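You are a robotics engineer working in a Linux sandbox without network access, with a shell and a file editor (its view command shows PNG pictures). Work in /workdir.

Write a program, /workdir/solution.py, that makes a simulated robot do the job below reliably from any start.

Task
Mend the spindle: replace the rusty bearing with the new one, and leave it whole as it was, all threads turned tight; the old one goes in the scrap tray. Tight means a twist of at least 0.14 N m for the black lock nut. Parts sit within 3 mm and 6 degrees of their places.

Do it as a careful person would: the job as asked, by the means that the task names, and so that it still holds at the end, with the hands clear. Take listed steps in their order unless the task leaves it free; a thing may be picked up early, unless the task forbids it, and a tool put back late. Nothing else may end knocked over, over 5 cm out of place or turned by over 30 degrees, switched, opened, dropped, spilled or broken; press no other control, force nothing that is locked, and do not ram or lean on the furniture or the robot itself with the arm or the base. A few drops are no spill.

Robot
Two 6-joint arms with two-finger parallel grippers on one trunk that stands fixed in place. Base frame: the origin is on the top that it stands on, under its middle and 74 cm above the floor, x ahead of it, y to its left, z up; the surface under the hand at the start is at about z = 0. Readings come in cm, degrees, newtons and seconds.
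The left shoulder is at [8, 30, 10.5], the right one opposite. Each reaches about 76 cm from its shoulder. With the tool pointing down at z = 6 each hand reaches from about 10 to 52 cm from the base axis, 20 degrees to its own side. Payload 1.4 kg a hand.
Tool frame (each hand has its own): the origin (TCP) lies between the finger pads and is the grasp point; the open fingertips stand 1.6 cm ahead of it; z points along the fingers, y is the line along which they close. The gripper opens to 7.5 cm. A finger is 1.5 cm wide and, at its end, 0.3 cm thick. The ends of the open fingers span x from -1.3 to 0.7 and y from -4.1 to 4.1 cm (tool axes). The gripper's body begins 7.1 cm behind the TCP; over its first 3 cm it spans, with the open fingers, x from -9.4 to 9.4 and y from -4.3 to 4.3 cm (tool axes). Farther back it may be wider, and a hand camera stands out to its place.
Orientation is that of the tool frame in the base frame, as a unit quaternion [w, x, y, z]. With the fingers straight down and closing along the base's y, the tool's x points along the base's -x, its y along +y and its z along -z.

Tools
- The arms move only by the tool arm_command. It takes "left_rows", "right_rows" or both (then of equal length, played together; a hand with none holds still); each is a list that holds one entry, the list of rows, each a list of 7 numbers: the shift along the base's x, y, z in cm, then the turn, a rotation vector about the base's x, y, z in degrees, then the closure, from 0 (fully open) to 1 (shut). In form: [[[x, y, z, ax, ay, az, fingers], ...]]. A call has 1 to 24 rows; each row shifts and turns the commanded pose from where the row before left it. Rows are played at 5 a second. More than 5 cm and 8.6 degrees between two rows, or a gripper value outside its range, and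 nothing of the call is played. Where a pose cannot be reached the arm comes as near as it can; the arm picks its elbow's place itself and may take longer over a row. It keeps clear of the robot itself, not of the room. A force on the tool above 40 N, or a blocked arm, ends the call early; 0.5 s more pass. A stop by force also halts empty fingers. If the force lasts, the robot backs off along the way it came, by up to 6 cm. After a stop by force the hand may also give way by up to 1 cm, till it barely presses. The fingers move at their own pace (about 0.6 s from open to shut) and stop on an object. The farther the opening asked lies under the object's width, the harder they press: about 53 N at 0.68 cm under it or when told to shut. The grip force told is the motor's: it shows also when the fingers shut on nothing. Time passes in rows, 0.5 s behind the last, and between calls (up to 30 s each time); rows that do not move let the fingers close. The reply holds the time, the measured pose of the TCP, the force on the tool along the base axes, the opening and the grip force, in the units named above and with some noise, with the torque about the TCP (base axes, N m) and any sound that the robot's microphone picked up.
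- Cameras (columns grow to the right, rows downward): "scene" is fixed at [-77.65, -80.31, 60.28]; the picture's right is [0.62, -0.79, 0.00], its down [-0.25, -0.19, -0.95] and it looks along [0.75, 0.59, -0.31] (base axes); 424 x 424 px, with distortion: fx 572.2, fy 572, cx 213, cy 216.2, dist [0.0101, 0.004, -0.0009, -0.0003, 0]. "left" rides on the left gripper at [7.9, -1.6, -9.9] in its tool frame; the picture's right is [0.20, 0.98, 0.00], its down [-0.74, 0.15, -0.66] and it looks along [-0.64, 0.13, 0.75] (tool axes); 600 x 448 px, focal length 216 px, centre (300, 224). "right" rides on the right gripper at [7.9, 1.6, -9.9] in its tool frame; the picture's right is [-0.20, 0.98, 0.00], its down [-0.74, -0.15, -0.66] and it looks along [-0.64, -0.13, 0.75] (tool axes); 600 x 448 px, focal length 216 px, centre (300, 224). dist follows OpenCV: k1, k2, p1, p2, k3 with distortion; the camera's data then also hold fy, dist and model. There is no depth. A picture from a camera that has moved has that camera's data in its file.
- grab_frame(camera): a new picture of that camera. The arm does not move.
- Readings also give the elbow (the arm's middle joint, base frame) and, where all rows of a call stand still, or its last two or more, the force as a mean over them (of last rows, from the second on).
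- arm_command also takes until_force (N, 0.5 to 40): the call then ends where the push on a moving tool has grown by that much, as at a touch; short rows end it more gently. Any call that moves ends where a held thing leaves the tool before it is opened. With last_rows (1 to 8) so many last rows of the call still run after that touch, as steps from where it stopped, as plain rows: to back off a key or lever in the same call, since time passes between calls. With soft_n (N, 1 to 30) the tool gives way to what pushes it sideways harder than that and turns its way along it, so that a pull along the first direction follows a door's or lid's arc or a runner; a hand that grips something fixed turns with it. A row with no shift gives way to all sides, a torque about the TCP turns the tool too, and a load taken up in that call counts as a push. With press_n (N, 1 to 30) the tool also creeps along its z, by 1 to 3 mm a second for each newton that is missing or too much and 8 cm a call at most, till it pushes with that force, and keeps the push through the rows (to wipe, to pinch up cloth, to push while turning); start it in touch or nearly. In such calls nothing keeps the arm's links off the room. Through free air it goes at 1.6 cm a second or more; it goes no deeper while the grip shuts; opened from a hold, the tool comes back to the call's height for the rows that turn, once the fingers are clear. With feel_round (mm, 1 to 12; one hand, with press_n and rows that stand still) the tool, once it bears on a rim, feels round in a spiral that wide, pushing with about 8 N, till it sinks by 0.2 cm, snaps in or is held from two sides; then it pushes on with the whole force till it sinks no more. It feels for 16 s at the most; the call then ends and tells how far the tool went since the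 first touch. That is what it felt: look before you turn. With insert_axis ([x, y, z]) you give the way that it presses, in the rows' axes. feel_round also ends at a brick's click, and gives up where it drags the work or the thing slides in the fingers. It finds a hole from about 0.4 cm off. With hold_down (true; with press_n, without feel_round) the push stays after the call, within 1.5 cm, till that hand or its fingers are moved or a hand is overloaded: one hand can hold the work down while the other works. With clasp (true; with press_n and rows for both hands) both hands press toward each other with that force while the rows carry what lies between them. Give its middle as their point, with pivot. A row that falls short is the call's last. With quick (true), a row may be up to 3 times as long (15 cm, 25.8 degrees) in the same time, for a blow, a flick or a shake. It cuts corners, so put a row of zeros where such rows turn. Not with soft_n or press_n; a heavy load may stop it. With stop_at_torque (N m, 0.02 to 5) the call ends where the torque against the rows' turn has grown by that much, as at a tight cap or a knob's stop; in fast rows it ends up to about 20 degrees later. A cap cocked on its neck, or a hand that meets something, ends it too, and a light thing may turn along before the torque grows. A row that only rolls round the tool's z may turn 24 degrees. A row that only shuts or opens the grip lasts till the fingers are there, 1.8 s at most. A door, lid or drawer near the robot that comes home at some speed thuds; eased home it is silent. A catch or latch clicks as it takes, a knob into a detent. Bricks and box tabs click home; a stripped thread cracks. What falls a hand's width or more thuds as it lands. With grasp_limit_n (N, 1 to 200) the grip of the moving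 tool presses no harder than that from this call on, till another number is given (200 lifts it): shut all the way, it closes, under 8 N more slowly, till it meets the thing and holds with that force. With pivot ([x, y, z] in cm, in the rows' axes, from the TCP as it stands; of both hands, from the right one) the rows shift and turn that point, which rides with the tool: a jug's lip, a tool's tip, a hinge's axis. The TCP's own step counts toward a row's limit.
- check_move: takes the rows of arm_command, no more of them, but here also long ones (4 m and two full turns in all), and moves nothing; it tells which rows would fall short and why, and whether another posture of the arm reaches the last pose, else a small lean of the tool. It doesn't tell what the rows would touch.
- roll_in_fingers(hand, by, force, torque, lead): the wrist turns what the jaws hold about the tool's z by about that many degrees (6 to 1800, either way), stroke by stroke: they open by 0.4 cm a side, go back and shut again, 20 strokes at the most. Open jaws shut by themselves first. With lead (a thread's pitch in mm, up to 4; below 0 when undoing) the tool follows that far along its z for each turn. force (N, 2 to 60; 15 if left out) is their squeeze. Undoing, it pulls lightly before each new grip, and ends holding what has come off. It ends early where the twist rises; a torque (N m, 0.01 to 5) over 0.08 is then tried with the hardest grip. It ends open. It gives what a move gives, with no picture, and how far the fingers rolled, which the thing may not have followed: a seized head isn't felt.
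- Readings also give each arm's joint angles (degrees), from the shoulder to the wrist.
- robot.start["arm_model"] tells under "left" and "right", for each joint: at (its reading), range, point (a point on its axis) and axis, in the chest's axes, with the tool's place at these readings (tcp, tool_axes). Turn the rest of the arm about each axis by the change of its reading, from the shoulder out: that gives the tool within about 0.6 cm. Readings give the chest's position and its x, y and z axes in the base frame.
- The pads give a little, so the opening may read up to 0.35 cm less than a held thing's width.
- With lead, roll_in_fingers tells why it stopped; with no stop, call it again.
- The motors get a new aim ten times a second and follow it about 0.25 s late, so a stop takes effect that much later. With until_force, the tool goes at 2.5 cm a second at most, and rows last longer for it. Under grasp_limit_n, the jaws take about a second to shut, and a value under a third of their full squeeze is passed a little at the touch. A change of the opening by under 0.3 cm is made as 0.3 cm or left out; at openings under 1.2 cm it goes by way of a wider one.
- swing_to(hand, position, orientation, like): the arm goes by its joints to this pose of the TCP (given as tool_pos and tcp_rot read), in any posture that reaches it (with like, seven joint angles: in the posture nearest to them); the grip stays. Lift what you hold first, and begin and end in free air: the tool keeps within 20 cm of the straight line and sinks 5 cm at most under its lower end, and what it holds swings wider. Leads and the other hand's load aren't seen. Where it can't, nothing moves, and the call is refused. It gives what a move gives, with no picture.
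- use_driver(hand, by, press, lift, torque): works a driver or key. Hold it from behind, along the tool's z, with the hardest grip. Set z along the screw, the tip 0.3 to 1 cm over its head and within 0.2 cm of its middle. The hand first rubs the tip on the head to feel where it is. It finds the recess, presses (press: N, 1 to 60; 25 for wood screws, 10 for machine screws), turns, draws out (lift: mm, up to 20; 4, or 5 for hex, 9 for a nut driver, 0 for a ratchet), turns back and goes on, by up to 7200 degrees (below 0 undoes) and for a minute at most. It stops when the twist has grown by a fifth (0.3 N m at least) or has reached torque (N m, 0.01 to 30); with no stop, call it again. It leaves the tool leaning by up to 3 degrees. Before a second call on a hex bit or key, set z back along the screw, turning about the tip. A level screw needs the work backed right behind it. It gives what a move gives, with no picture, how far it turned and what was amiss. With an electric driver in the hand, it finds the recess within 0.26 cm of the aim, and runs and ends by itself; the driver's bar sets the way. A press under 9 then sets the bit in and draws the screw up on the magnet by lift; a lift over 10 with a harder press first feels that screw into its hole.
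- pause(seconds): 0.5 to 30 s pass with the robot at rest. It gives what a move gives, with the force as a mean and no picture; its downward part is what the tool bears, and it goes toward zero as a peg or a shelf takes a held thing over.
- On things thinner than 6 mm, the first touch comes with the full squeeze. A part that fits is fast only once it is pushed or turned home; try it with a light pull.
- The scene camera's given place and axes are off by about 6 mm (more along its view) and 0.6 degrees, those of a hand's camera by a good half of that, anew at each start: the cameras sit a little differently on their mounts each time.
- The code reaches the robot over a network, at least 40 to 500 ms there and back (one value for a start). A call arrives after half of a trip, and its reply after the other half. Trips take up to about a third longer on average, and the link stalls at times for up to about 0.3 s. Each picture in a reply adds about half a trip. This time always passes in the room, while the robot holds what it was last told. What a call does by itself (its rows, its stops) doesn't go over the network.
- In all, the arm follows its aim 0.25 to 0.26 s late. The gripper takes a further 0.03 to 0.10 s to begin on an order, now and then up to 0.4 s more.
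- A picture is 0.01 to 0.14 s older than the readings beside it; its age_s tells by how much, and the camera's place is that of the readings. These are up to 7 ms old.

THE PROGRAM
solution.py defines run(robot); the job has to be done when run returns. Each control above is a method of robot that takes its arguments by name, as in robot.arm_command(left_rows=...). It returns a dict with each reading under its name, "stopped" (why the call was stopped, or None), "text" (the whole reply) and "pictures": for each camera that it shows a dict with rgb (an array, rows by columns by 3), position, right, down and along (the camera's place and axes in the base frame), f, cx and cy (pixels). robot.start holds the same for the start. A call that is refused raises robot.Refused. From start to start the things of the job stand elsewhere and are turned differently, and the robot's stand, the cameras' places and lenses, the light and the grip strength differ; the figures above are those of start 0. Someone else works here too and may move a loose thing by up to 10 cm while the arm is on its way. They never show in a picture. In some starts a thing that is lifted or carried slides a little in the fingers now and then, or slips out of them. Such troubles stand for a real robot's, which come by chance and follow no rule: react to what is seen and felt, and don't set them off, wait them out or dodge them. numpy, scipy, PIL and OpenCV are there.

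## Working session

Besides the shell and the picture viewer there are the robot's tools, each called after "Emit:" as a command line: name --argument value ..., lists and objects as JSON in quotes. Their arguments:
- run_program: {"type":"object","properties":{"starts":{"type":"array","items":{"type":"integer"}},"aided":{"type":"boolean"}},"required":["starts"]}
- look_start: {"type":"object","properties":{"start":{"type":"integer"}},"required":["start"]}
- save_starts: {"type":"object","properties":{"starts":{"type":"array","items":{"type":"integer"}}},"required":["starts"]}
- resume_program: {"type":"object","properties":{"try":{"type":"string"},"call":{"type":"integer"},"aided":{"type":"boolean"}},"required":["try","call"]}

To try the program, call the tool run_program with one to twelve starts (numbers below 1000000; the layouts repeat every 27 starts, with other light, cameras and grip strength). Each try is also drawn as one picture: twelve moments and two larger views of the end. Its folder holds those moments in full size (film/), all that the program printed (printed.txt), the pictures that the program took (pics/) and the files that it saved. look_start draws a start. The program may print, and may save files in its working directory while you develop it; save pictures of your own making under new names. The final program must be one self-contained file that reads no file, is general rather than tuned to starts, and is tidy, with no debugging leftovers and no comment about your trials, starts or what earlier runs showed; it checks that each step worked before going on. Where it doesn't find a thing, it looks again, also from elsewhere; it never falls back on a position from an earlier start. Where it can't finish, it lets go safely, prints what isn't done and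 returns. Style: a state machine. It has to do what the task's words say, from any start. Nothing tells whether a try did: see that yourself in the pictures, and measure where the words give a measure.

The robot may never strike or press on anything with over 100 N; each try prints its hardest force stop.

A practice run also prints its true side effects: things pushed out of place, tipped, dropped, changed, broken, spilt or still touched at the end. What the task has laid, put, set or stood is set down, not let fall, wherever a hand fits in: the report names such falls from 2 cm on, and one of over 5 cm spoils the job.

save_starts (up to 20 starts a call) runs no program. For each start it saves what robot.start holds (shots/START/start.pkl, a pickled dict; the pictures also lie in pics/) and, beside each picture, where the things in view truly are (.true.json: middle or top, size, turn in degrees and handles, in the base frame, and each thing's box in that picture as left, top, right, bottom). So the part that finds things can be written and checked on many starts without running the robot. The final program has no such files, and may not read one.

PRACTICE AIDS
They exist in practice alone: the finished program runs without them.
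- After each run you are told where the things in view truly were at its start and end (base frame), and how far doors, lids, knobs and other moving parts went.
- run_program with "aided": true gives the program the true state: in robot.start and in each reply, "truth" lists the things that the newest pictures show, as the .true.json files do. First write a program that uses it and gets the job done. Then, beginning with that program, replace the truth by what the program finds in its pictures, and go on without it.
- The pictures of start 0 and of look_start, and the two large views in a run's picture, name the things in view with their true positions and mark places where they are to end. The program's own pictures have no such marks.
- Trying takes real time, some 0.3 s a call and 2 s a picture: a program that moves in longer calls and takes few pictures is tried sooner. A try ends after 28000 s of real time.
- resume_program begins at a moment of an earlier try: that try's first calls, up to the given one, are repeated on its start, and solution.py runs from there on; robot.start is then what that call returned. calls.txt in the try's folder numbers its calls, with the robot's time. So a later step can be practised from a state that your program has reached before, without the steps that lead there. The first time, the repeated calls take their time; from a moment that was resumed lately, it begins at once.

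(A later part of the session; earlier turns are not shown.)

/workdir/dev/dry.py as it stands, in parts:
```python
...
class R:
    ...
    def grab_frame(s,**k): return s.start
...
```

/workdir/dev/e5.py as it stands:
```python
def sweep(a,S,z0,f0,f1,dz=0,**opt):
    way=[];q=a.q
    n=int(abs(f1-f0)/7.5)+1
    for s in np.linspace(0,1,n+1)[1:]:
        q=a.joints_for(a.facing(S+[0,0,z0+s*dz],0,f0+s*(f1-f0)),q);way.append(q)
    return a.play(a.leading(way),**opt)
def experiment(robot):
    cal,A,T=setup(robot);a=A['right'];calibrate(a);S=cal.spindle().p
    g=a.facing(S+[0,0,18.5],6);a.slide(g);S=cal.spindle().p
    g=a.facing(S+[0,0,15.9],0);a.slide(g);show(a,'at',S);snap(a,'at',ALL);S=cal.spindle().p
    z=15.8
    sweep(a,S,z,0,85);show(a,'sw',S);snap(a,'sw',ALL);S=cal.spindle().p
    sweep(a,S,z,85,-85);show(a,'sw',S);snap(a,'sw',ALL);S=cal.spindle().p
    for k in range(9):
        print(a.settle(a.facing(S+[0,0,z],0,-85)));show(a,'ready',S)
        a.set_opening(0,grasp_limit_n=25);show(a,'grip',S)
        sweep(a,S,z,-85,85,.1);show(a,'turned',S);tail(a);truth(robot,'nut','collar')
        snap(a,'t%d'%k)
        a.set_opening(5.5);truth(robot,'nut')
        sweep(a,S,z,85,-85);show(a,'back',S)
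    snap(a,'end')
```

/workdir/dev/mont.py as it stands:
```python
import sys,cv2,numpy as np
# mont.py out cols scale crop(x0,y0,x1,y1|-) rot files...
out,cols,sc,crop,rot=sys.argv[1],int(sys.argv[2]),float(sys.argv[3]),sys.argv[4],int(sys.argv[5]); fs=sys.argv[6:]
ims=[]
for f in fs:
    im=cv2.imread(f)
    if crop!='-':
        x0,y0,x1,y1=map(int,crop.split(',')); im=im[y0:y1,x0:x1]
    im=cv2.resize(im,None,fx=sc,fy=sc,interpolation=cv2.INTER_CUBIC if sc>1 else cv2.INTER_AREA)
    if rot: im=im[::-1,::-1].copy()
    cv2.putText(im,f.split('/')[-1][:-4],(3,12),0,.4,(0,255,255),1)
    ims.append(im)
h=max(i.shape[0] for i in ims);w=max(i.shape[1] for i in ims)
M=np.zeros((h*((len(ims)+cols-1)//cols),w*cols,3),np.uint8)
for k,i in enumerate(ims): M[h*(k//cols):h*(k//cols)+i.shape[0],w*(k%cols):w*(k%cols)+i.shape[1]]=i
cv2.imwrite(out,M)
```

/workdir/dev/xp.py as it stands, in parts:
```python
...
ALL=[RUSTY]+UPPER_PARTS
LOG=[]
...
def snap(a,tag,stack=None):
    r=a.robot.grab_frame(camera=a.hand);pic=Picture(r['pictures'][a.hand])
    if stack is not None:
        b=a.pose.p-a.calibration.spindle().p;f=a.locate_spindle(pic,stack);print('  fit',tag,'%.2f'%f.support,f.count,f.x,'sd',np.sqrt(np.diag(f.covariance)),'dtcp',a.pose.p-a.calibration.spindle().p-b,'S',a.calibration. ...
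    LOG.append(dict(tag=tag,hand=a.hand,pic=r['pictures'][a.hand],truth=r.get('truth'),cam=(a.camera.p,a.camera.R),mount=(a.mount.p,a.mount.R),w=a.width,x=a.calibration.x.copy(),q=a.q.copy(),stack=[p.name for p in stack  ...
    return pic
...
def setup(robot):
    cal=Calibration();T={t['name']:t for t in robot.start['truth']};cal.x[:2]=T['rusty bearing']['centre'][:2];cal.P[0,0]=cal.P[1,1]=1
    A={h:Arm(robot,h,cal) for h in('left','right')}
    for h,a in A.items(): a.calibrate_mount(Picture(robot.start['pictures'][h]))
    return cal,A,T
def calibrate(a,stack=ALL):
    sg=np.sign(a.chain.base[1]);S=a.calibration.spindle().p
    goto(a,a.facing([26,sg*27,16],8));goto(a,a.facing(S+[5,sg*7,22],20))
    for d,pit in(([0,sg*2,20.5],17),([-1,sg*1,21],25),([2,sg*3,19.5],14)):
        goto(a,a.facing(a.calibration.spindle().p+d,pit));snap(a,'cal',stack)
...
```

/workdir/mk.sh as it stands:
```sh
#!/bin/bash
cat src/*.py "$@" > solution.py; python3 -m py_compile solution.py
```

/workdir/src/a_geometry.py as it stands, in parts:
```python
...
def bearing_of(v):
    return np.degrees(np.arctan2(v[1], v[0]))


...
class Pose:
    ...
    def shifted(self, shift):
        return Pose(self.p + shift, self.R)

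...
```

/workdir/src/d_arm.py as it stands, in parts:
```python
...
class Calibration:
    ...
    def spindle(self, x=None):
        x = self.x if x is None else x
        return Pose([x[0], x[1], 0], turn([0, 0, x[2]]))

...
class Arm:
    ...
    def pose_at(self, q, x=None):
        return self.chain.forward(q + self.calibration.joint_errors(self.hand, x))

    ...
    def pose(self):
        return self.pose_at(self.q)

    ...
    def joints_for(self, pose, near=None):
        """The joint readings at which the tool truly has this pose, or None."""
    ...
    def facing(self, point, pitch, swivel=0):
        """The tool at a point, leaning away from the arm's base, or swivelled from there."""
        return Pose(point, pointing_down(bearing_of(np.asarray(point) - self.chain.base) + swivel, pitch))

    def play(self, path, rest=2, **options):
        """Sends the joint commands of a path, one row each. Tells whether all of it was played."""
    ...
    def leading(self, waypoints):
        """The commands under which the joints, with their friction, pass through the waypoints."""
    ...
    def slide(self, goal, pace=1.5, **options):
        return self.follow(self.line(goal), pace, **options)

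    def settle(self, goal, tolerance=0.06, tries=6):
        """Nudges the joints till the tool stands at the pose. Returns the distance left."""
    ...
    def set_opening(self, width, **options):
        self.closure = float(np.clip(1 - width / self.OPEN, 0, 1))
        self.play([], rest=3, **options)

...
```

Emit:
run_program --starts '[0]' --aided true

```text
start 0: the program crashed; ended at 46 s after 30 calls; force stops 0; side effects: none; picture: runs/009_start0/film.png
truly, at the start (base frame, cm): new bearing middle [24.2, 21.0, 0.7], turned 67.0 degrees; steel spacer sleeve middle [14.0, -5.0, 9.3], turned -90.0 degrees; red bearing middle [14.0, -5.0, 10.6], turned -90.0 degrees; black flinger ring middle [14.0, -5.0, 11.7], turned -90.0 degrees; toothed pulley middle [14.0, -5.0, 12.9], turned -90.0 degrees; brass thrust collar middle [14.0, -5.0, 14.1], turned -90.0 degrees; black lock nut middle [14.0, -5.0, 15.2], turned -90.0 degrees; rusty bearing middle [14.0, -5.0, 7.9], turned -90.0 degrees; scrap top [21.0, -35.0, 0.4], turned -90.0 degrees; oil can middle [47.0, 40.0, 9.3], turned -90.0 degrees; scrap tray middle [21.0, -35.0, 1.5], turned -90.0 degrees; leaflet middle [44.6, -13.8, 13.3], turned -106.0 degrees; yellow-marked valve body middle [34.5, -53.0, 2.5], turned -90.0 degrees
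truly, at the end (base frame, cm): new bearing middle [24.2, 21.0, 0.7], turned 67.0 degrees; steel spacer sleeve middle [14.0, -5.0, 9.3], turned -90.0 degrees; red bearing middle [14.0, -5.0, 10.6], turned -90.0 degrees; black flinger ring middle [14.0, -5.0, 11.7], turned -90.0 degrees; toothed pulley middle [14.0, -5.0, 12.9], turned -90.0 degrees; brass thrust collar middle [14.0, -5.0, 14.1], turned -90.0 degrees; black lock nut middle [14.0, -5.0, 15.2], turned 80.0 degrees; rusty bearing middle [14.0, -5.0, 7.9], turned -90.0 degrees; scrap top [21.0, -35.0, 0.4], turned -90.0 degrees; oil can middle [47.0, 40.0, 9.3], turned -90.0 degrees; leaflet middle [44.6, -13.8, 13.3], turned -106.0 degrees; scrap tray middle [21.0, -35.0, 1.5], turned -90.0 degrees
 -0.37] F [0.3 0.6 1.3] T [-0.07, -0.06, -0.07] w 7.5 0.1 q4 83.6 q6 1 
  fit at 0.71 657 [ 0.03  0.05 -0.04  0.11 -0.25 -0.21] sd [0.03 0.03 0.02 0.07 0.07 0.12] dtcp [ 0.1   0.05 -0.01] S [14.5  -5.3   0.05]
sw t 18.4 p [-0.05  0.01 15.77] z [ -0.27   0.17 -57.3 ] lag [-0.25  0.05 -0.04] F [1.7 2.6 2.3] T [-0.08, -0.04, -0.05] w 7.5 0.0 q4 83.0 q6 -75 
  fit sw 0.68 665 [ 0.2  -0.   -0.09 -0.26 -0.04 -0.3 ] sd [0.03 0.03 0.02 0.06 0.07 0.14] dtcp [ 0.22 -0.02 -0.11] S [14.42 -5.4   0.38]
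sw t 25.4 p [-0.26 -0.38 15.76] z [ -0.38  -1.06 -57.29] lag [ 0.11 -0.1   0.02] F [0.8 3.1 1.1] T [-0.04, 0.03, 0.04] w 7.5 0.1 q4 84.1 q6 77 
  fit sw 0.69 662 [-0.11  0.17  0.07  0.28  0.03  0.15] sd [0.03 0.02 0.02 0.06 0.07 0.12] dtcp [-0.11  0.22  0.04] S [14.42 -5.5  -0.13]
0.1151700103218981
ready t 32.9 p [ 0.06 -0.1  15.81] z [  0.    -0.11 -57.3 ] lag [0.3  0.35 0.03] F [-1.9 -2.4 -1.5] T [-0.01, 0.02, 0.02] w 7.5 0.1 q4 83.3 q6 76 
grip t 36.3 p [ 0.09 -0.04 15.79] z [  0.02  -0.   -57.3 ] lag [0.27 0.29 0.05] F [-1.9 -1.5 -0.5] T [0.02, -0.04, 0.03] w 3.61 21.1 q4 83.1 q6 76 
turned t 42.9 p [-0.16  0.05 15.98] z [ -0.59   0.38 -57.3 ] lag [ 0.16 -0.11 -0.08] F [-1.   3.3  3.2] T [-0.01, 0.05, -0.11] w 3.61 21.2 q4 83.4 q6 -75 
   TEXT  []
   TRUTH brass thrust collar [14.0, -5.0, 14.1] -90.0 0
   TRUTH black lock nut [14.0, -5.0, 15.2] 80.0 0
   TRUTH black lock nut [14.0, -5.0, 15.2] 80.0 0
Traceback (most recent call last):
  File "solution.py", line 602, in run
    try: experiment(robot)
         ~~~~~~~~~~^^^^^^^
  File "solution.py", line 623, in experiment
    sweep(a,S,z,85,-85);show(a,'back',S)
    ~~~~~^^^^^^^^^^^^^^
  File "solution.py", line 609, in sweep
    return a.play(a.leading(way),**opt)
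           ~~~~~~^^^^^^^^^^^^^^^^^^^^^^
  File "solution.py", line 472, in play
    self.take_readings(self.robot.arm_command(**{self.hand + "_rows": [rows[first:first + 24]]}, **options))
                       ~~~~~~~~~~~~~~~~~~~~~~^^^^^^^^^^^^^^^^^^^^^^^^^^^^^^^^^^^^^^^^^^^^^^^^^^^^^^^^^^^^^^
Refused: row 1 steps farther than a row can; nothing moved
```

```bash
cd /workdir; sed -i 's/return a.play(a.leading(way),\*\*opt)/return a.follow(way[1::2]+([way[-1]] if len(way)%2 else []),3,**opt)/; s/n=int(abs(f1-f0)\/7.5)+1/n=int(abs(f1-f0)\/6.5)+1/' dev/e5.py; ./mk.sh dev/xp.py dev/e5.py
```

```text
(no output)
```

Emit:
run_program --starts '[0]' --aided true

```text
start 0: the program ran to its end; ended at 253 s after 136 calls; force stops 0; side effects: none; picture: runs/010_start0/film.png
truly, at the start (base frame, cm): new bearing middle [24.2, 21.0, 0.7], turned 67.0 degrees; steel spacer sleeve middle [14.0, -5.0, 9.3], turned -90.0 degrees; red bearing middle [14.0, -5.0, 10.6], turned -90.0 degrees; black flinger ring middle [14.0, -5.0, 11.7], turned -90.0 degrees; toothed pulley middle [14.0, -5.0, 12.9], turned -90.0 degrees; brass thrust collar middle [14.0, -5.0, 14.1], turned -90.0 degrees; black lock nut middle [14.0, -5.0, 15.2], turned -90.0 degrees; rusty bearing middle [14.0, -5.0, 7.9], turned -90.0 degrees; scrap top [21.0, -35.0, 0.4], turned -90.0 degrees; oil can middle [47.0, 40.0, 9.3], turned -90.0 degrees; scrap tray middle [21.0, -35.0, 1.5], turned -90.0 degrees; leaflet middle [44.6, -13.8, 13.3], turned -106.0 degrees; yellow-marked valve body middle [34.5, -53.0, 2.5], turned -90.0 degrees
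truly, at the end (base frame, cm): new bearing middle [24.2, 21.0, 0.7], turned 67.0 degrees; steel spacer sleeve middle [14.0, -5.0, 9.3], turned -90.0 degrees; red bearing middle [14.0, -5.0, 10.6], turned -90.0 degrees; black flinger ring middle [14.0, -5.0, 11.7], turned -90.0 degrees; toothed pulley middle [14.0, -5.0, 12.9], turned -90.0 degrees; brass thrust collar middle [14.0, -5.0, 14.1], turned -90.0 degrees; black lock nut middle [14.0, -5.0, 15.8], turned -11.0 degrees; rusty bearing middle [14.0, -5.0, 7.9], turned -90.0 degrees; scrap top [21.0, -35.0, 0.4], turned -90.0 degrees; oil can middle [47.0, 40.0, 9.3], turned -90.0 degrees; leaflet middle [44.6, -13.8, 13.3], turned -106.0 degrees; scrap tray middle [21.0, -35.0, 1.5], turned -90.0 degrees
.3 p [ 0.07 -0.03 15.63] z [  0.29  -0.08 -57.3 ] lag [ 0.17 -0.03  0.11] F [0.6 3.2 0. ] T [0.01, 0.01, 0.03] w 5.51 0.1 q4 82.5 q6 76 
0.20150970189481657
ready t 183.3 p [-0.11 -0.14 15.71] z [ -0.1   -0.38 -57.3 ] lag [0.11 0.1  0.09] F [ 0.9 -1.3 -0.7] T [0.01, 0.01, 0.05] w 5.51 0.0 q4 83.1 q6 76 
grip t 185.7 p [-0.08 -0.16 15.72] z [ -0.1   -0.38 -57.3 ] lag [0.08 0.11 0.08] F [-0.4  0.2 -0.3] T [0.02, 0.0, -0.03] w 3.7 21.0 q4 83.1 q6 76 
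turned t 193.1 p [-0.09 -0.15 15.88] z [ -0.18  -0.17 -57.3 ] lag [-0.03 -0.3   0.03] F [1.9 3.7 2.9] T [-0.07, 0.09, -0.12] w 3.68 26.1 q4 83.3 q6 -74 
   TEXT  []
   TRUTH brass thrust collar [14.0, -5.0, 14.1] -90.0 0
   TRUTH black lock nut [14.0, -5.0, 15.7] 10.0 0
   TRUTH black lock nut [14.0, -5.0, 15.7] 10.0 0
back t 203.2 p [ 0.09  0.01 15.67] z [  0.07   0.05 -57.3 ] lag [ 0.09 -0.03  0.08] F [1.8 3.8 1.1] T [0.01, 0.01, 0.05] w 5.48 0.0 q4 82.5 q6 76 
0.13520128380978547
ready t 210.2 p [-0.05 -0.09 15.71] z [ -0.21  -0.38 -57.3 ] lag [-0.05 -0.15 -0.29] F [0.5 1.  1.9] T [0.01, -0.02, -0.05] w 5.48 0.1 q4 83.1 q6 76 
grip t 212.6 p [-0.09 -0.17 15.57] z [ -0.34  -0.48 -57.3 ] lag [-0.01 -0.07 -0.15] F [0.2 1.5 3.5] T [-0.14, -0.02, -0.01] w 3.68 21.0 q4 82.9 q6 76 
turned t 220.0 p [-0.09 -0.13 15.76] z [ -0.25  -0.51 -57.3 ] lag [-0.14 -0.31  0.12] F [1.6 4.1 2.6] T [-0.05, 0.09, -0.15] w 3.66 25.3 q4 83.4 q6 -74 
   TEXT  []
   TRUTH brass thrust collar [14.0, -5.0, 14.1] -90.0 0
   TRUTH black lock nut [14.0, -5.0, 15.7] 178.0 0
   TRUTH black lock nut [14.0, -5.0, 15.7] 178.0 0
back t 230.3 p [ 0.04 -0.11 15.72] z [  0.43   0.13 -57.3 ] lag [0.2  0.05 0.01] F [1.3 4.1 2.1] T [-0.01, 0.03, 0.05] w 5.46 0.1 q4 82.5 q6 77 
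0.017189018303606675
ready t 232.7 p [ 0.02  0.   15.8 ] z [ -0.06  -0.05 -57.3 ] lag [-0.07  0.27  0.12] F [ 0.4 -1.3 -0.2] T [-0.01, 0.01, -0.04] w 5.46 0.1 q4 83.0 q6 76 
grip t 235.1 p [-0.06 -0.17 15.77] z [ -0.23  -0.5  -57.3 ] lag [0.01 0.44 0.15] F [-3.8 -3.8 -0.6] T [0.09, 0.01, -0.06] w 3.62 26.0 q4 83.4 q6 76 
turned t 242.4 p [-0.14 -0.13 15.91] z [ -0.35   0.09 -57.3 ] lag [-0.16 -0.29 -0.04] F [2.3 4.  3.3] T [-0.21, 0.15, -0.08] w 3.6 25.0 q4 83.2 q6 -74 
   TEXT  []
   TRUTH brass thrust collar [14.0, -5.0, 14.1] -90.0 0
   TRUTH black lock nut [14.0, -5.0, 15.8] -11.0 0
   TRUTH black lock nut [14.0, -5.0, 15.8] -11.0 0
back t 252.6 p [ 0.14  0.04 15.68] z [  0.42   0.13 -57.3 ] lag [ 0.1  -0.1   0.06] F [1.3 2.7 2.2] T [0.01, 0.03, 0.03] w 5.5 0.1 q4 82.4 q6 77
```

```bash
cd /workdir; cat runs/010_start0/printed.txt | tail -n +8 | cut -c1-190
```

```text
sw t 26.9 p [-0.05  0.2  15.75] z [  0.26   0.11 -57.3 ] lag [ 0.16 -0.2   0.04] F [2.7 2.3 0.5] T [0.08, 0.01, 0.03] w 7.5 0.0 q4 82.8 q6 77 
  fit sw 0.70 666 [-0.07  0.18  0.04  0.14  0.03  0.07] sd [0.03 0.02 0.02 0.06 0.07 0.12] dtcp [-0.07  0.2   0.03] S [14.35 -5.56  0.05]
0.028993942076945913
ready t 28.5 p [-0.01 -0.02 15.8 ] z [  0.07  -0.01 -57.3 ] lag [-0.07 -0.44  0.08] F [1.8 2.2 1.6] T [0.04, -0.02, -0.03] w 7.5 0.1 q4 83.1 q6 76 
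grip t 31.9 p [ 0.05 -0.1  15.85] z [ -0.13   0.11 -57.3 ] lag [-0.13 -0.37  0.04] F [-0.3  2.   0.5] T [-0.08, -0.07, -0.03] w 3.61 20.6 q4 83.2 q6 76 
turned t 39.2 p [-0.13 -0.02 15.99] z [ -0.27   0.12 -57.3 ] lag [ 0.11 -0.49 -0.05] F [0.  2.6 2.4] T [0.15, 0.08, -0.09] w 3.61 21.0 q4 83.5 q6 -74 
   TEXT  []
   TRUTH brass thrust collar [14.0, -5.0, 14.1] -90.0 0
   TRUTH black lock nut [14.0, -5.0, 15.2] 80.0 0
   TRUTH black lock nut [14.0, -5.0, 15.2] 80.0 0
back t 49.5 p [ 0.06  0.07 15.75] z [  0.34   0.05 -57.3 ] lag [ 0.17 -0.15 -0.01] F [1.1 3.7 1.9] T [-0.02, 0.08, 0.04] w 5.51 0.1 q4 82.8 q6 76 
0.11873238701473413
ready t 56.5 p [-0.08 -0.   15.72] z [ -0.04  -0.18 -57.3 ] lag [0.08 0.3  0.07] F [-0.8 -0.5 -1. ] T [-0.06, 0.0, -0.04] w 5.51 0.0 q4 83.0 q6 76 
grip t 58.9 p [-0.11 -0.05 15.72] z [ -0.07  -0.41 -57.3 ] lag [0.11 0.35 0.07] F [ 1.  -1.2  1.4] T [0.1, -0.02, 0.0] w 3.7 25.7 q4 83.2 q6 76 
turned t 66.3 p [-0.11 -0.07 15.87] z [ -0.41  -0.15 -57.3 ] lag [-0.21 -0.36 -0.01] F [1.7 4.7 2.1] T [-0.2, 0.17, -0.17] w 3.7 25.6 q4 83.5 q6 -74 
   TEXT  []
   TRUTH brass thrust collar [14.0, -5.0, 14.1] -90.0 0
   TRUTH black lock nut [14.0, -5.0, 15.3] -110.0 0
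   TRUTH black lock nut [14.0, -5.0, 15.3] -110.0 0
back t 76.7 p [ 0.23  0.09 15.75] z [  0.32  -0.02 -57.3 ] lag [ 0.01 -0.16 -0.02] F [1.4 2.  2. ] T [-0.01, -0.01, 0.05] w 5.5 0.0 q4 82.8 q6 76 
0.05131603196066265
ready t 82.6 p [ 0.04  0.02 15.78] z [ -0.16  -0.09 -57.3 ] lag [-0.26 -0.28  0.06] F [1.4 2.8 1.6] T [0.02, -0.05, -0.03] w 5.5 0.2 q4 83.1 q6 76 
grip t 85.0 p [-0.1  -0.15 15.8 ] z [ -0.41  -0.3  -57.3 ] lag [-0.12 -0.11  0.03] F [0.7 1.8 1. ] T [-0.06, -0.06, 0.0] w 3.7 20.4 q4 83.4 q6 76 
turned t 92.3 p [-0.08 -0.09 15.94] z [ -0.17  -0.13 -57.3 ] lag [ 0.04 -0.38 -0.01] F [1.3 4.3 3.5] T [-0.18, 0.21, -0.1] w 3.66 24.8 q4 83.5 q6 -75 
   TEXT  []
   TRUTH brass thrust collar [14.0, -5.0, 14.1] -90.0 0
   TRUTH black lock nut [14.0, -5.0, 15.4] 57.0 0
   TRUTH black lock nut [14.0, -5.0, 15.4] 57.0 0
back t 102.5 p [-0.02  0.05 15.72] z [  0.21   0.1  -57.3 ] lag [ 0.26 -0.11  0.02] F [-0.3  1.   0.3] T [-0.06, 0.03, 0.03] w 5.46 0.1 q4 82.6 q6 77 
0.050879888034294336
ready t 107.2 p [-0.01 -0.01 15.85] z [ -0.03   0.1  -57.3 ] lag [ 0.08  0.09 -0.09] F [0.  0.3 0.5] T [-0.01, 0.08, -0.01] w 5.46 0.1 q4 83.0 q6 76 
grip t 109.5 p [-0.1  -0.11 15.85] z [  0.06  -0.14 -57.3 ] lag [ 0.17  0.19 -0.09] F [2.1 0.6 2.2] T [-0.05, 0.12, 0.03] w 3.65 20.4 q4 83.2 q6 76 
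turned t 116.9 p [-0.18 -0.07 16.  ] z [ -0.48   0.04 -57.3 ] lag [-0.13 -0.36 -0.14] F [1.  4.  3.1] T [-0.1, 0.1, -0.06] w 3.61 24.1 q4 83.5 q6 -74 
   TEXT  []
   TRUTH brass thrust collar [14.0, -5.0, 14.1] -90.0 0
   TRUTH black lock nut [14.0, -5.0, 15.5] -131.0 0
   TRUTH black lock nut [14.0, -5.0, 15.5] -132.0 0
back t 127.0 p [ 0.1  -0.05 15.68] z [  0.29  -0.06 -57.3 ] lag [ 0.15 -0.01  0.05] F [0.7 1.1 0.8] T [-0.01, 0.02, 0.05] w 5.51 0.1 q4 82.6 q6 76 
0.05542916672761952
ready t 129.4 p [-0.01  0.02 15.85] z [ -0.05  -0.03 -57.3 ] lag [0.19 0.39 0.07] F [-1.4 -1.7 -1.2] T [-0.06, 0.02, 0.02] w 5.51 0.1 q4 83.1 q6 76 
grip t 131.8 p [-0.07 -0.12 15.84] z [ -0.1   -0.48 -57.3 ] lag [0.25 0.54 0.08] F [-3.2 -5.  -0.3] T [0.23, -0.1, -0.06] w 3.71 20.5 q4 83.5 q6 76 
turned t 139.2 p [-0.13 -0.15 15.98] z [ -0.2   -0.27 -57.3 ] lag [-0.18 -0.27 -0.12] F [1.1 3.8 2.6] T [0.11, 0.03, -0.09] w 3.71 20.4 q4 83.7 q6 -74 
   TEXT  []
   TRUTH brass thrust collar [14.0, -5.0, 14.1] -90.0 0
   TRUTH black lock nut [14.0, -5.0, 15.5] 37.0 0
   TRUTH black lock nut [14.0, -5.0, 15.5] 37.0 0
back t 149.3 p [ 0.12  0.07 15.74] z [  0.31   0.04 -57.3 ] lag [ 0.12 -0.13  0.  ] F [0.4 2.2 1.5] T [0.01, -0.01, 0.03] w 5.51 0.0 q4 82.6 q6 76 
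0.14566257638706576
ready t 156.3 p [-0.08 -0.1  15.73] z [ -0.08  -0.26 -57.3 ] lag [0.19 0.34 0.11] F [-1.8 -2.9 -2.5] T [-0.04, 0.0, -0.05] w 5.51 0.2 q4 83.0 q6 76 
grip t 158.7 p [-0.06 -0.13 15.75] z [ -0.08  -0.27 -57.3 ] lag [0.17 0.37 0.09] F [-1.4 -1.7 -0.6] T [-0.06, 0.04, -0.03] w 3.66 25.4 q4 83.1 q6 76 
turned t 166.2 p [-0.08 -0.15 15.87] z [ -0.17  -0.17 -57.3 ] lag [-0.23 -0.27 -0.01] F [2.8 2.9 2. ] T [-0.03, 0.07, -0.08] w 3.61 23.4 q4 83.3 q6 -74 
   TEXT  []
   TRUTH brass thrust collar [14.0, -5.0, 14.1] -90.0 0
   TRUTH black lock nut [14.0, -5.0, 15.6] -159.0 0
   TRUTH black lock nut [14.0, -5.0, 15.6] -159.0 0
back t 176.3 p [ 0.07 -0.03 15.63] z [  0.29  -0.08 -57.3 ] lag [ 0.17 -0.03  0.11] F [0.6 3.2 0. ] T [0.01, 0.01, 0.03] w 5.51 0.1 q4 82.5 q6 76 
0.20150970189481657
ready t 183.3 p [-0.11 -0.14 15.71] z [ -0.1   -0.38 -57.3 ] lag [0.11 0.1  0.09] F [ 0.9 -1.3 -0.7] T [0.01, 0.01, 0.05] w 5.51 0.0 q4 83.1 q6 76 
grip t 185.7 p [-0.08 -0.16 15.72] z [ -0.1   -0.38 -57.3 ] lag [0.08 0.11 0.08] F [-0.4  0.2 -0.3] T [0.02, 0.0, -0.03] w 3.7 21.0 q4 83.1 q6 76 
turned t 193.1 p [-0.09 -0.15 15.88] z [ -0.18  -0.17 -57.3 ] lag [-0.03 -0.3   0.03] F [1.9 3.7 2.9] T [-0.07, 0.09, -0.12] w 3.68 26.1 q4 83.3 q6 -74 
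   TEXT  []
   TRUTH brass thrust collar [14.0, -5.0, 14.1] -90.0 0
   TRUTH black lock nut [14.0, -5.0, 15.7] 10.0 0
   TRUTH black lock nut [14.0, -5.0, 15.7] 10.0 0
back t 203.2 p [ 0.09  0.01 15.67] z [  0.07   0.05 -57.3 ] lag [ 0.09 -0.03  0.08] F [1.8 3.8 1.1] T [0.01, 0.01, 0.05] w 5.48 0.0 q4 82.5 q6 76 
0.13520128380978547
ready t 210.2 p [-0.05 -0.09 15.71] z [ -0.21  -0.38 -57.3 ] lag [-0.05 -0.15 -0.29] F [0.5 1.  1.9] T [0.01, -0.02, -0.05] w 5.48 0.1 q4 83.1 q6 76 
grip t 212.6 p [-0.09 -0.17 15.57] z [ -0.34  -0.48 -57.3 ] lag [-0.01 -0.07 -0.15] F [0.2 1.5 3.5] T [-0.14, -0.02, -0.01] w 3.68 21.0 q4 82.9 q6 76 
turned t 220.0 p [-0.09 -0.13 15.76] z [ -0.25  -0.51 -57.3 ] lag [-0.14 -0.31  0.12] F [1.6 4.1 2.6] T [-0.05, 0.09, -0.15] w 3.66 25.3 q4 83.4 q6 -74 
   TEXT  []
   TRUTH brass thrust collar [14.0, -5.0, 14.1] -90.0 0
   TRUTH black lock nut [14.0, -5.0, 15.7] 178.0 0
   TRUTH black lock nut [14.0, -5.0, 15.7] 178.0 0
back t 230.3 p [ 0.04 -0.11 15.72] z [  0.43   0.13 -57.3 ] lag [0.2  0.05 0.01] F [1.3 4.1 2.1] T [-0.01, 0.03, 0.05] w 5.46 0.1 q4 82.5 q6 77 
0.017189018303606675
ready t 232.7 p [ 0.02  0.   15.8 ] z [ -0.06  -0.05 -57.3 ] lag [-0.07  0.27  0.12] F [ 0.4 -1.3 -0.2] T [-0.01, 0.01, -0.04] w 5.46 0.1 q4 83.0 q6 76 
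grip t 235.1 p [-0.06 -0.17 15.77] z [ -0.23  -0.5  -57.3 ] lag [0.01 0.44 0.15] F [-3.8 -3.8 -0.6] T [0.09, 0.01, -0.06] w 3.62 26.0 q4 83.4 q6 76 
turned t 242.4 p [-0.14 -0.13 15.91] z [ -0.35   0.09 -57.3 ] lag [-0.16 -0.29 -0.04] F [2.3 4.  3.3] T [-0.21, 0.15, -0.08] w 3.6 25.0 q4 83.2 q6 -74 
   TEXT  []
   TRUTH brass thrust collar [14.0, -5.0, 14.1] -90.0 0
   TRUTH black lock nut [14.0, -5.0, 15.8] -11.0 0
   TRUTH black lock nut [14.0, -5.0, 15.8] -11.0 0
back t 252.6 p [ 0.14  0.04 15.68] z [  0.42   0.13 -57.3 ] lag [ 0.1  -0.1   0.06] F [1.3 2.7 2.2] T [0.01, 0.03, 0.03] w 5.5 0.1 q4 82.4 q6 77 
```

```bash
cd /workdir; for d in runs/007_* runs/010_*; do echo $d $(stat -c '%y' $d/solution.py | cut -c12-19) $(stat -c '%y' $d/pics/000_left.png | cut -c12-19) $(stat -c '%y' $d/film.png | cut -c12-19) $(tail -1 $d/calls.txt) $(ls $d/pics/*.png | wc -l); done; ls -la --time-style=full-iso runs/010_start0/pics/*.png | awk '{print $7,$9}' | cut -c1-8,19- | head -40; nproc; ps aux | head -20
```

```text
runs/007_start1 19:12:24 00:00:00 00:00:00 108 145.9 s arm_command 53
runs/007_start11 19:12:26 00:00:00 00:00:00 108 120.8 s arm_command 53
runs/007_start15 19:12:42 00:00:00 00:00:00 108 153.9 s arm_command 53
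runs/007_start4 19:12:25 00:00:00 00:00:00 108 128.4 s arm_command 53
runs/007_start5 19:12:25 00:00:00 00:00:00 108 127.7 s arm_command 53
runs/007_start8 19:12:43 00:00:00 00:00:00 108 156.5 s arm_command 53
runs/010_start0 19:37:25 00:00:00 00:00:00 136 252.9 s grab_frame 37
00:00:00 runs/010_start0/pics/000_left.png
00:00:00 runs/010_start0/pics/000_right.png
00:00:00 runs/010_start0/pics/000_scene.png
00:00:00 runs/010_start0/pics/005_right.png
00:00:00 runs/010_start0/pics/007_right.png
00:00:00 runs/010_start0/pics/009_right.png
00:00:00 runs/010_start0/pics/013_right.png
00:00:00 runs/010_start0/pics/016_right.png
00:00:00 runs/010_start0/pics/020_right.png
00:00:00 runs/010_start0/pics/027_scene.png
00:00:00 runs/010_start0/pics/028_right.png
00:00:00 runs/010_start0/pics/030_scene.png
00:00:00 runs/010_start0/pics/046_scene.png
00:00:00 runs/010_start0/pics/047_right.png
00:00:00 runs/010_start0/pics/049_scene.png
00:00:00 runs/010_start0/pics/063_scene.png
00:00:00 runs/010_start0/pics/064_right.png
00:00:00 runs/010_start0/pics/066_scene.png
00:00:00 runs/010_start0/pics/079_scene.png
00:00:00 runs/010_start0/pics/080_right.png
00:00:00 runs/010_start0/pics/082_scene.png
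00:00:00 runs/010_start0/pics/092_scene.png
00:00:00 runs/010_start0/pics/093_right.png
00:00:00 runs/010_start0/pics/095_scene.png
00:00:00 runs/010_start0/pics/109_scene.png
00:00:00 runs/010_start0/pics/110_right.png
00:00:00 runs/010_start0/pics/112_scene.png
00:00:00 runs/010_start0/pics/126_scene.png
00:00:00 runs/010_start0/pics/127_right.png
00:00:00 runs/010_start0/pics/129_scene.png
00:00:00 runs/010_start0/pics/143_scene.png
00:00:00 runs/010_start0/pics/144_right.png
00:00:00 runs/010_start0/pics/146_scene.png
00:00:00 runs/010_start0/pics/155_scene.png
00:00:00 runs/010_start0/pics/156_right.png
00:00:00 runs/010_start0/pics/158_scene.png
00:00:00 runs/010_start0/pics/161_right.png
2
USER       PID %CPU %MEM    VSZ   RSS TTY      STAT START   TIME COMMAND
root         1  0.3  0.3  64752 12920 ?        S<Ll 18:51   0:09 /process_api --firecracker-init --addr 0.0.0.0:2024 --max-ws-buffer-size 32768 --block-local-connections --log-vsock-port 5002 --control-vsock-port 5001 --listen-vsock-port 2024 --tcp-readiness-only --auth-required
root         2  0.0  0.0      0     0 ?        S    18:51   0:00 [kthreadd]
root         3  0.0  0.0      0     0 ?        S    18:51   0:00 [pool_workqueue_release]
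root         4  0.0  0.0      0     0 ?        I<   18:51   0:00 [kworker/R-rcu_gp]
root         5  0.0  0.0      0     0 ?        I<   18:51   0:00 [kworker/R-sync_wq]
root         6  0.0  0.0      0     0 ?        I<   18:51   0:00 [kworker/R-kvfree_rcu_reclaim]
root         7  0.0  0.0      0     0 ?        I<   18:51   0:00 [kworker/R-slub_flushwq]
root         8  0.0  0.0      0     0 ?        I<   18:51   0:00 [kworker/R-netns]
root        10  0.0  0.0      0     0 ?        I<   18:51   0:00 [kworker/0:0H-kblockd]
root        13  0.0  0.0      0     0 ?        I<   18:51   0:00 [kworker/R-mm_percpu_wq]
root        14  0.0  0.0      0     0 ?        S    18:51   0:00 [ksoftirqd/0]
root        15  0.0  0.0      0     0 ?        I    18:51   0:00 [rcu_preempt]
root        16  0.0  0.0      0     0 ?        S    18:51   0:00 [rcu_exp_par_gp_kthread_worker/0]
root        17  0.0  0.0      0     0 ?        S    18:51   0:00 [rcu_exp_gp_kthread_worker]
root        18  0.0  0.0      0     0 ?        S    18:51   0:00 [migration/0]
root        19  0.0  0.0      0     0 ?        I<   18:51   0:00 [kworker/R-vmap_drain]
root        20  0.0  0.0      0     0 ?        I<   18:51   0:00 [kworker/R-vmap_drain_helpers]
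root        21  0.0  0.0      0     0 ?        S    18:51   0:00 [cpuhp/0]
root        22  0.0  0.0      0     0 ?        S    18:51   0:00 [cpuhp/1]
```

```bash
cd /workdir; python3 dev/mont.py /tmp/m.png 3 2 200,130,420,330 1 $(ls runs/010_start0/pics/*_right.png | tail -n +6 | awk 'NR%2==1' | tail -6)
```

```text
(no output)
```

View /tmp/m.png

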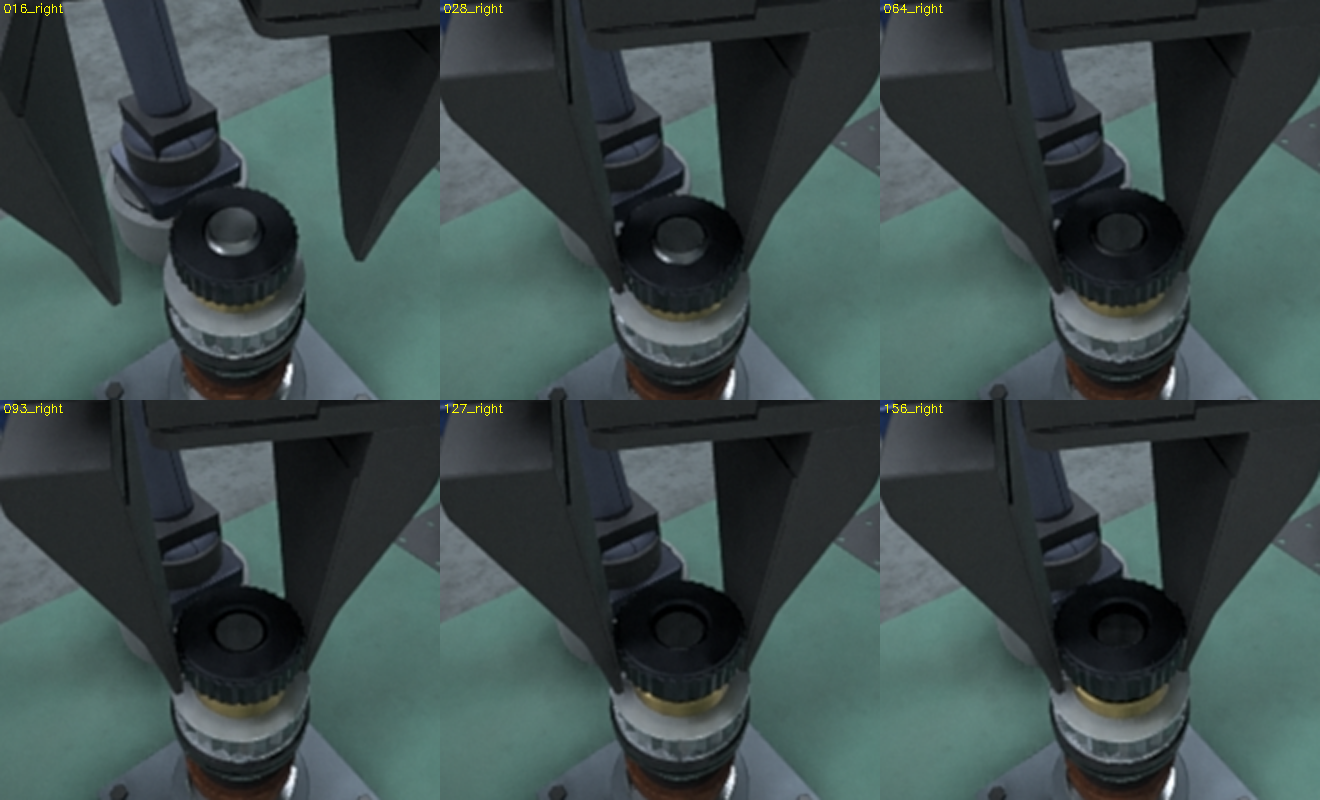

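```bash
cd /workdir; cat >> dev/xp.py <<'EOF'
LEAF={(44.6,-13.8):0,(45.0,-8.4):1,(43.7,6.1):2,(40.8,-3.0):3,(42.8,-10.8):4,(45.5,0.4):5,(45.5,-4.2):6,(47.7,-4.0):7,(46.6,-3.9):8,(41.5,3.0):9,(45.3,-4.5):10,(46.7,-3.8):11,(44.9,17.0):12,(42.0,-5.2):13,(45.0,-3.7):14,(44.7,0.4):15,(47.4,-0.3):16,(33.3,-2.7):17,(46.2,-9.5):18,(46.3,-3.9):19}
def variant(robot):
    c=[t for t in robot.start['truth'] if t['name']=='leaflet'][0]['centre'][:2]
    return LEAF[min(LEAF,key=lambda k:np.hypot(k[0]-c[0],k[1]-c[1]))]
class Counted:
    def __init__(s,r,n=0): s._r=r;s.n=n;s.start=r.start;s.Refused=r.Refused
    def __getattr__(s,k):
        if k.startswith('_'): raise AttributeError(k)
        def call(**g):
            s.n+=1;return getattr(s._r,k)(**g)
        return call
def checkpoint(robot,tag,state):
    class P(pickle.Pickler):
        def persistent_id(s,o):
            if isinstance(o,Counted): return 'robot'
            if isinstance(o,type) and globals().get(o.__name__) is o and o.__module__ not in('scipy.spatial._qhull','scipy.spatial.transform._rotation'): return o.__name__
    with open('ck_%d.pkl'%robot.n,'wb') as f: P(f).dump(state)
    print('CHECKPOINT',tag,robot.n)
def restore(robot,path):
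    class U(pickle.Unpickler):
        def persistent_load(s,k): return robot if k=='robot' else globals()[k]
    robot.n=int(path.split('ck_')[1][:-4])
    return U(open(path,'rb')).load()
def tr(robot,name):
    for t in robot.grab_frame(camera='scene')['truth']:
        if name in t['name']: return t
def run(robot):
    try: experiment(Counted(robot))
    finally: pickle.dump(LOG,open('log.pkl','wb'))
EOF
cat > dev/e6.py <<'EOF'
def sweep(a,S,z0,f0,f1,dz=0,step=13,first=None,**opt):
    way=[];q=a.q
    n=int(abs(f1-f0)/step)+1
    for s in np.linspace(0,1,n+1)[1:]:
        q=a.joints_for(a.facing(S+[0,0,z0+s*dz],0,f0+s*(f1-f0)),q);way.append(q)
    way=a.leading(way)
    if first is not None:
        a.closure=1-first/7.5;way=[a.command]+way
    if step>7: opt['quick']=True
    return a.play(way,rest=1,**opt)
def brief(a,tag,S):
    c=a.pose_at(a.command);p=a.pose
    print(tag,'t',a.reply['t'],'p',p.p-S,'lag',c.p-p.p,'q6 %.2f lag6 %.2f'%(a.q[5],a.command[5]-a.q[5]),'F',a.force,'Tz',a.reply[a.hand+'_ft_torque'][2],'w',a.width,a.reply[a.hand+'_finger_force'],a.reply['stopped'] or '',a.reply['text'].split('[0.0, 0.0, 1.0]]')[-1].strip(),[l for l in a.reply['text'].split('\n') if 'sound' in l or 'heard' in l] or '')
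def experiment(robot):
    v=variant(robot);cal,A,T=setup(robot);a=A['right' if cal.x[1]<0 else 'left'];calibrate(a);S=cal.spindle().p
    g=a.facing(S+[0,0,18.5],6);a.slide(g);S=cal.spindle().p
    g=a.facing(S+[0,0,15.9],0);a.slide(g);snap(a,'at',ALL);S=cal.spindle().p
    z=15.9
    if v in(1,2,3,6):
        a.settle(a.facing(S+[0,0,z],0));checkpoint(robot,'at',(cal,A,a))
        if v in (1,3):  # clockwise in small steps
            a.set_opening(0);f=0
            for k in range(30):
                d=1 if k<14 else 3
                sweep(a,S,z,f,f-d,step=7);f-=d;brief(a,'cw %d'%f,S)
                if k%3==2: print('   yaw',tr(robot,'nut')['yaw'])
        if v==2:
            a.set_opening(0);f=0
            for k in range(14):
                sweep(a,S,z,f,f+1,step=7);f+=1;brief(a,'ccw %d'%f,S)
                if k%2: print('   yaw',tr(robot,'nut')['yaw'])
            sweep(a,S,z,f,60,step=7);f=60
            for k in range(4):
                sweep(a,S,z,f,-30,step=3,stop_at_torque=.1+.05*k);brief(a,'stop',S);print('   yaw',tr(robot,'nut')['yaw'])
                f=bearing_of(-a.pose.R[:,0])-bearing_of(S-a.chain.base);a.play([],rest=2);brief(a,'after %.1f'%f,S)
                sweep(a,S,z,f,60,step=7);f=60;print('   yaw',tr(robot,'nut')['yaw'])
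        if v==6:
            for lim in (3,5,8,12):
                a.set_opening(0,grasp_limit_n=lim);f=0;brief(a,'grip %d'%lim,S)
                for k in range(6):
                    sweep(a,S,z,f,f-4,step=7);f-=4;brief(a,'cw %d'%f,S)
                print('   yaw',tr(robot,'nut')['yaw'])
                a.set_opening(5);sweep(a,S,z,f,0,step=7)
        return
    W=110
    sweep(a,S,z,0,W,step=22);snap(a,'sw',ALL);S=cal.spindle().p
    sweep(a,S,z,W,-W,step=22);snap(a,'sw',ALL);S=cal.spindle().p
    for k in range(18):
        zz=z+k*.09
        a.settle(a.facing(S+[0,0,zz],0,-W),.15,2);brief(a,'ready',S)
        sweep(a,S,zz,-W,W,.09,first=3.35);brief(a,'turned',S);t=tr(robot,'nut');print('   TRUTH',t['centre'],t['yaw'],t['tilt'])
        if k>=7:
            z1=a.pose.p[2];c0=a.command;a.slide(a.pose.shifted([0,0,.5]));brief(a,'pulled %.2f'%(a.pose.p[2]-z1),S);t=tr(robot,'nut');print('   TRUTH',t['centre'],t['yaw'],t['tilt'])
            if a.pose.p[2]-z1>.3: break
            a.play([c0])
        sweep(a,S,zz+.09,W,-W,step=22,first=5.2)
    snap(a,'free');checkpoint(robot,'free',(cal,A,a))
    a.slide(a.facing(S+[0,0,17.9],0,W));brief(a,'up',S);snap(a,'up')
    sweep(a,S,17.9,W,0,step=7);brief(a,'up',S);snap(a,'up');print(tr(robot,'nut'))
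    checkpoint(robot,'up',(cal,A,a))
    for d,pit in(([0,0,19.5],10),([3,0,19.5],10),([3,0,17],10),([-4,0,18],5)):
        a.slide(a.facing(S+d,pit));snap(a,'view')
EOF
./mk.sh dev/xp.py dev/e6.py
```

```text
(no output)
```

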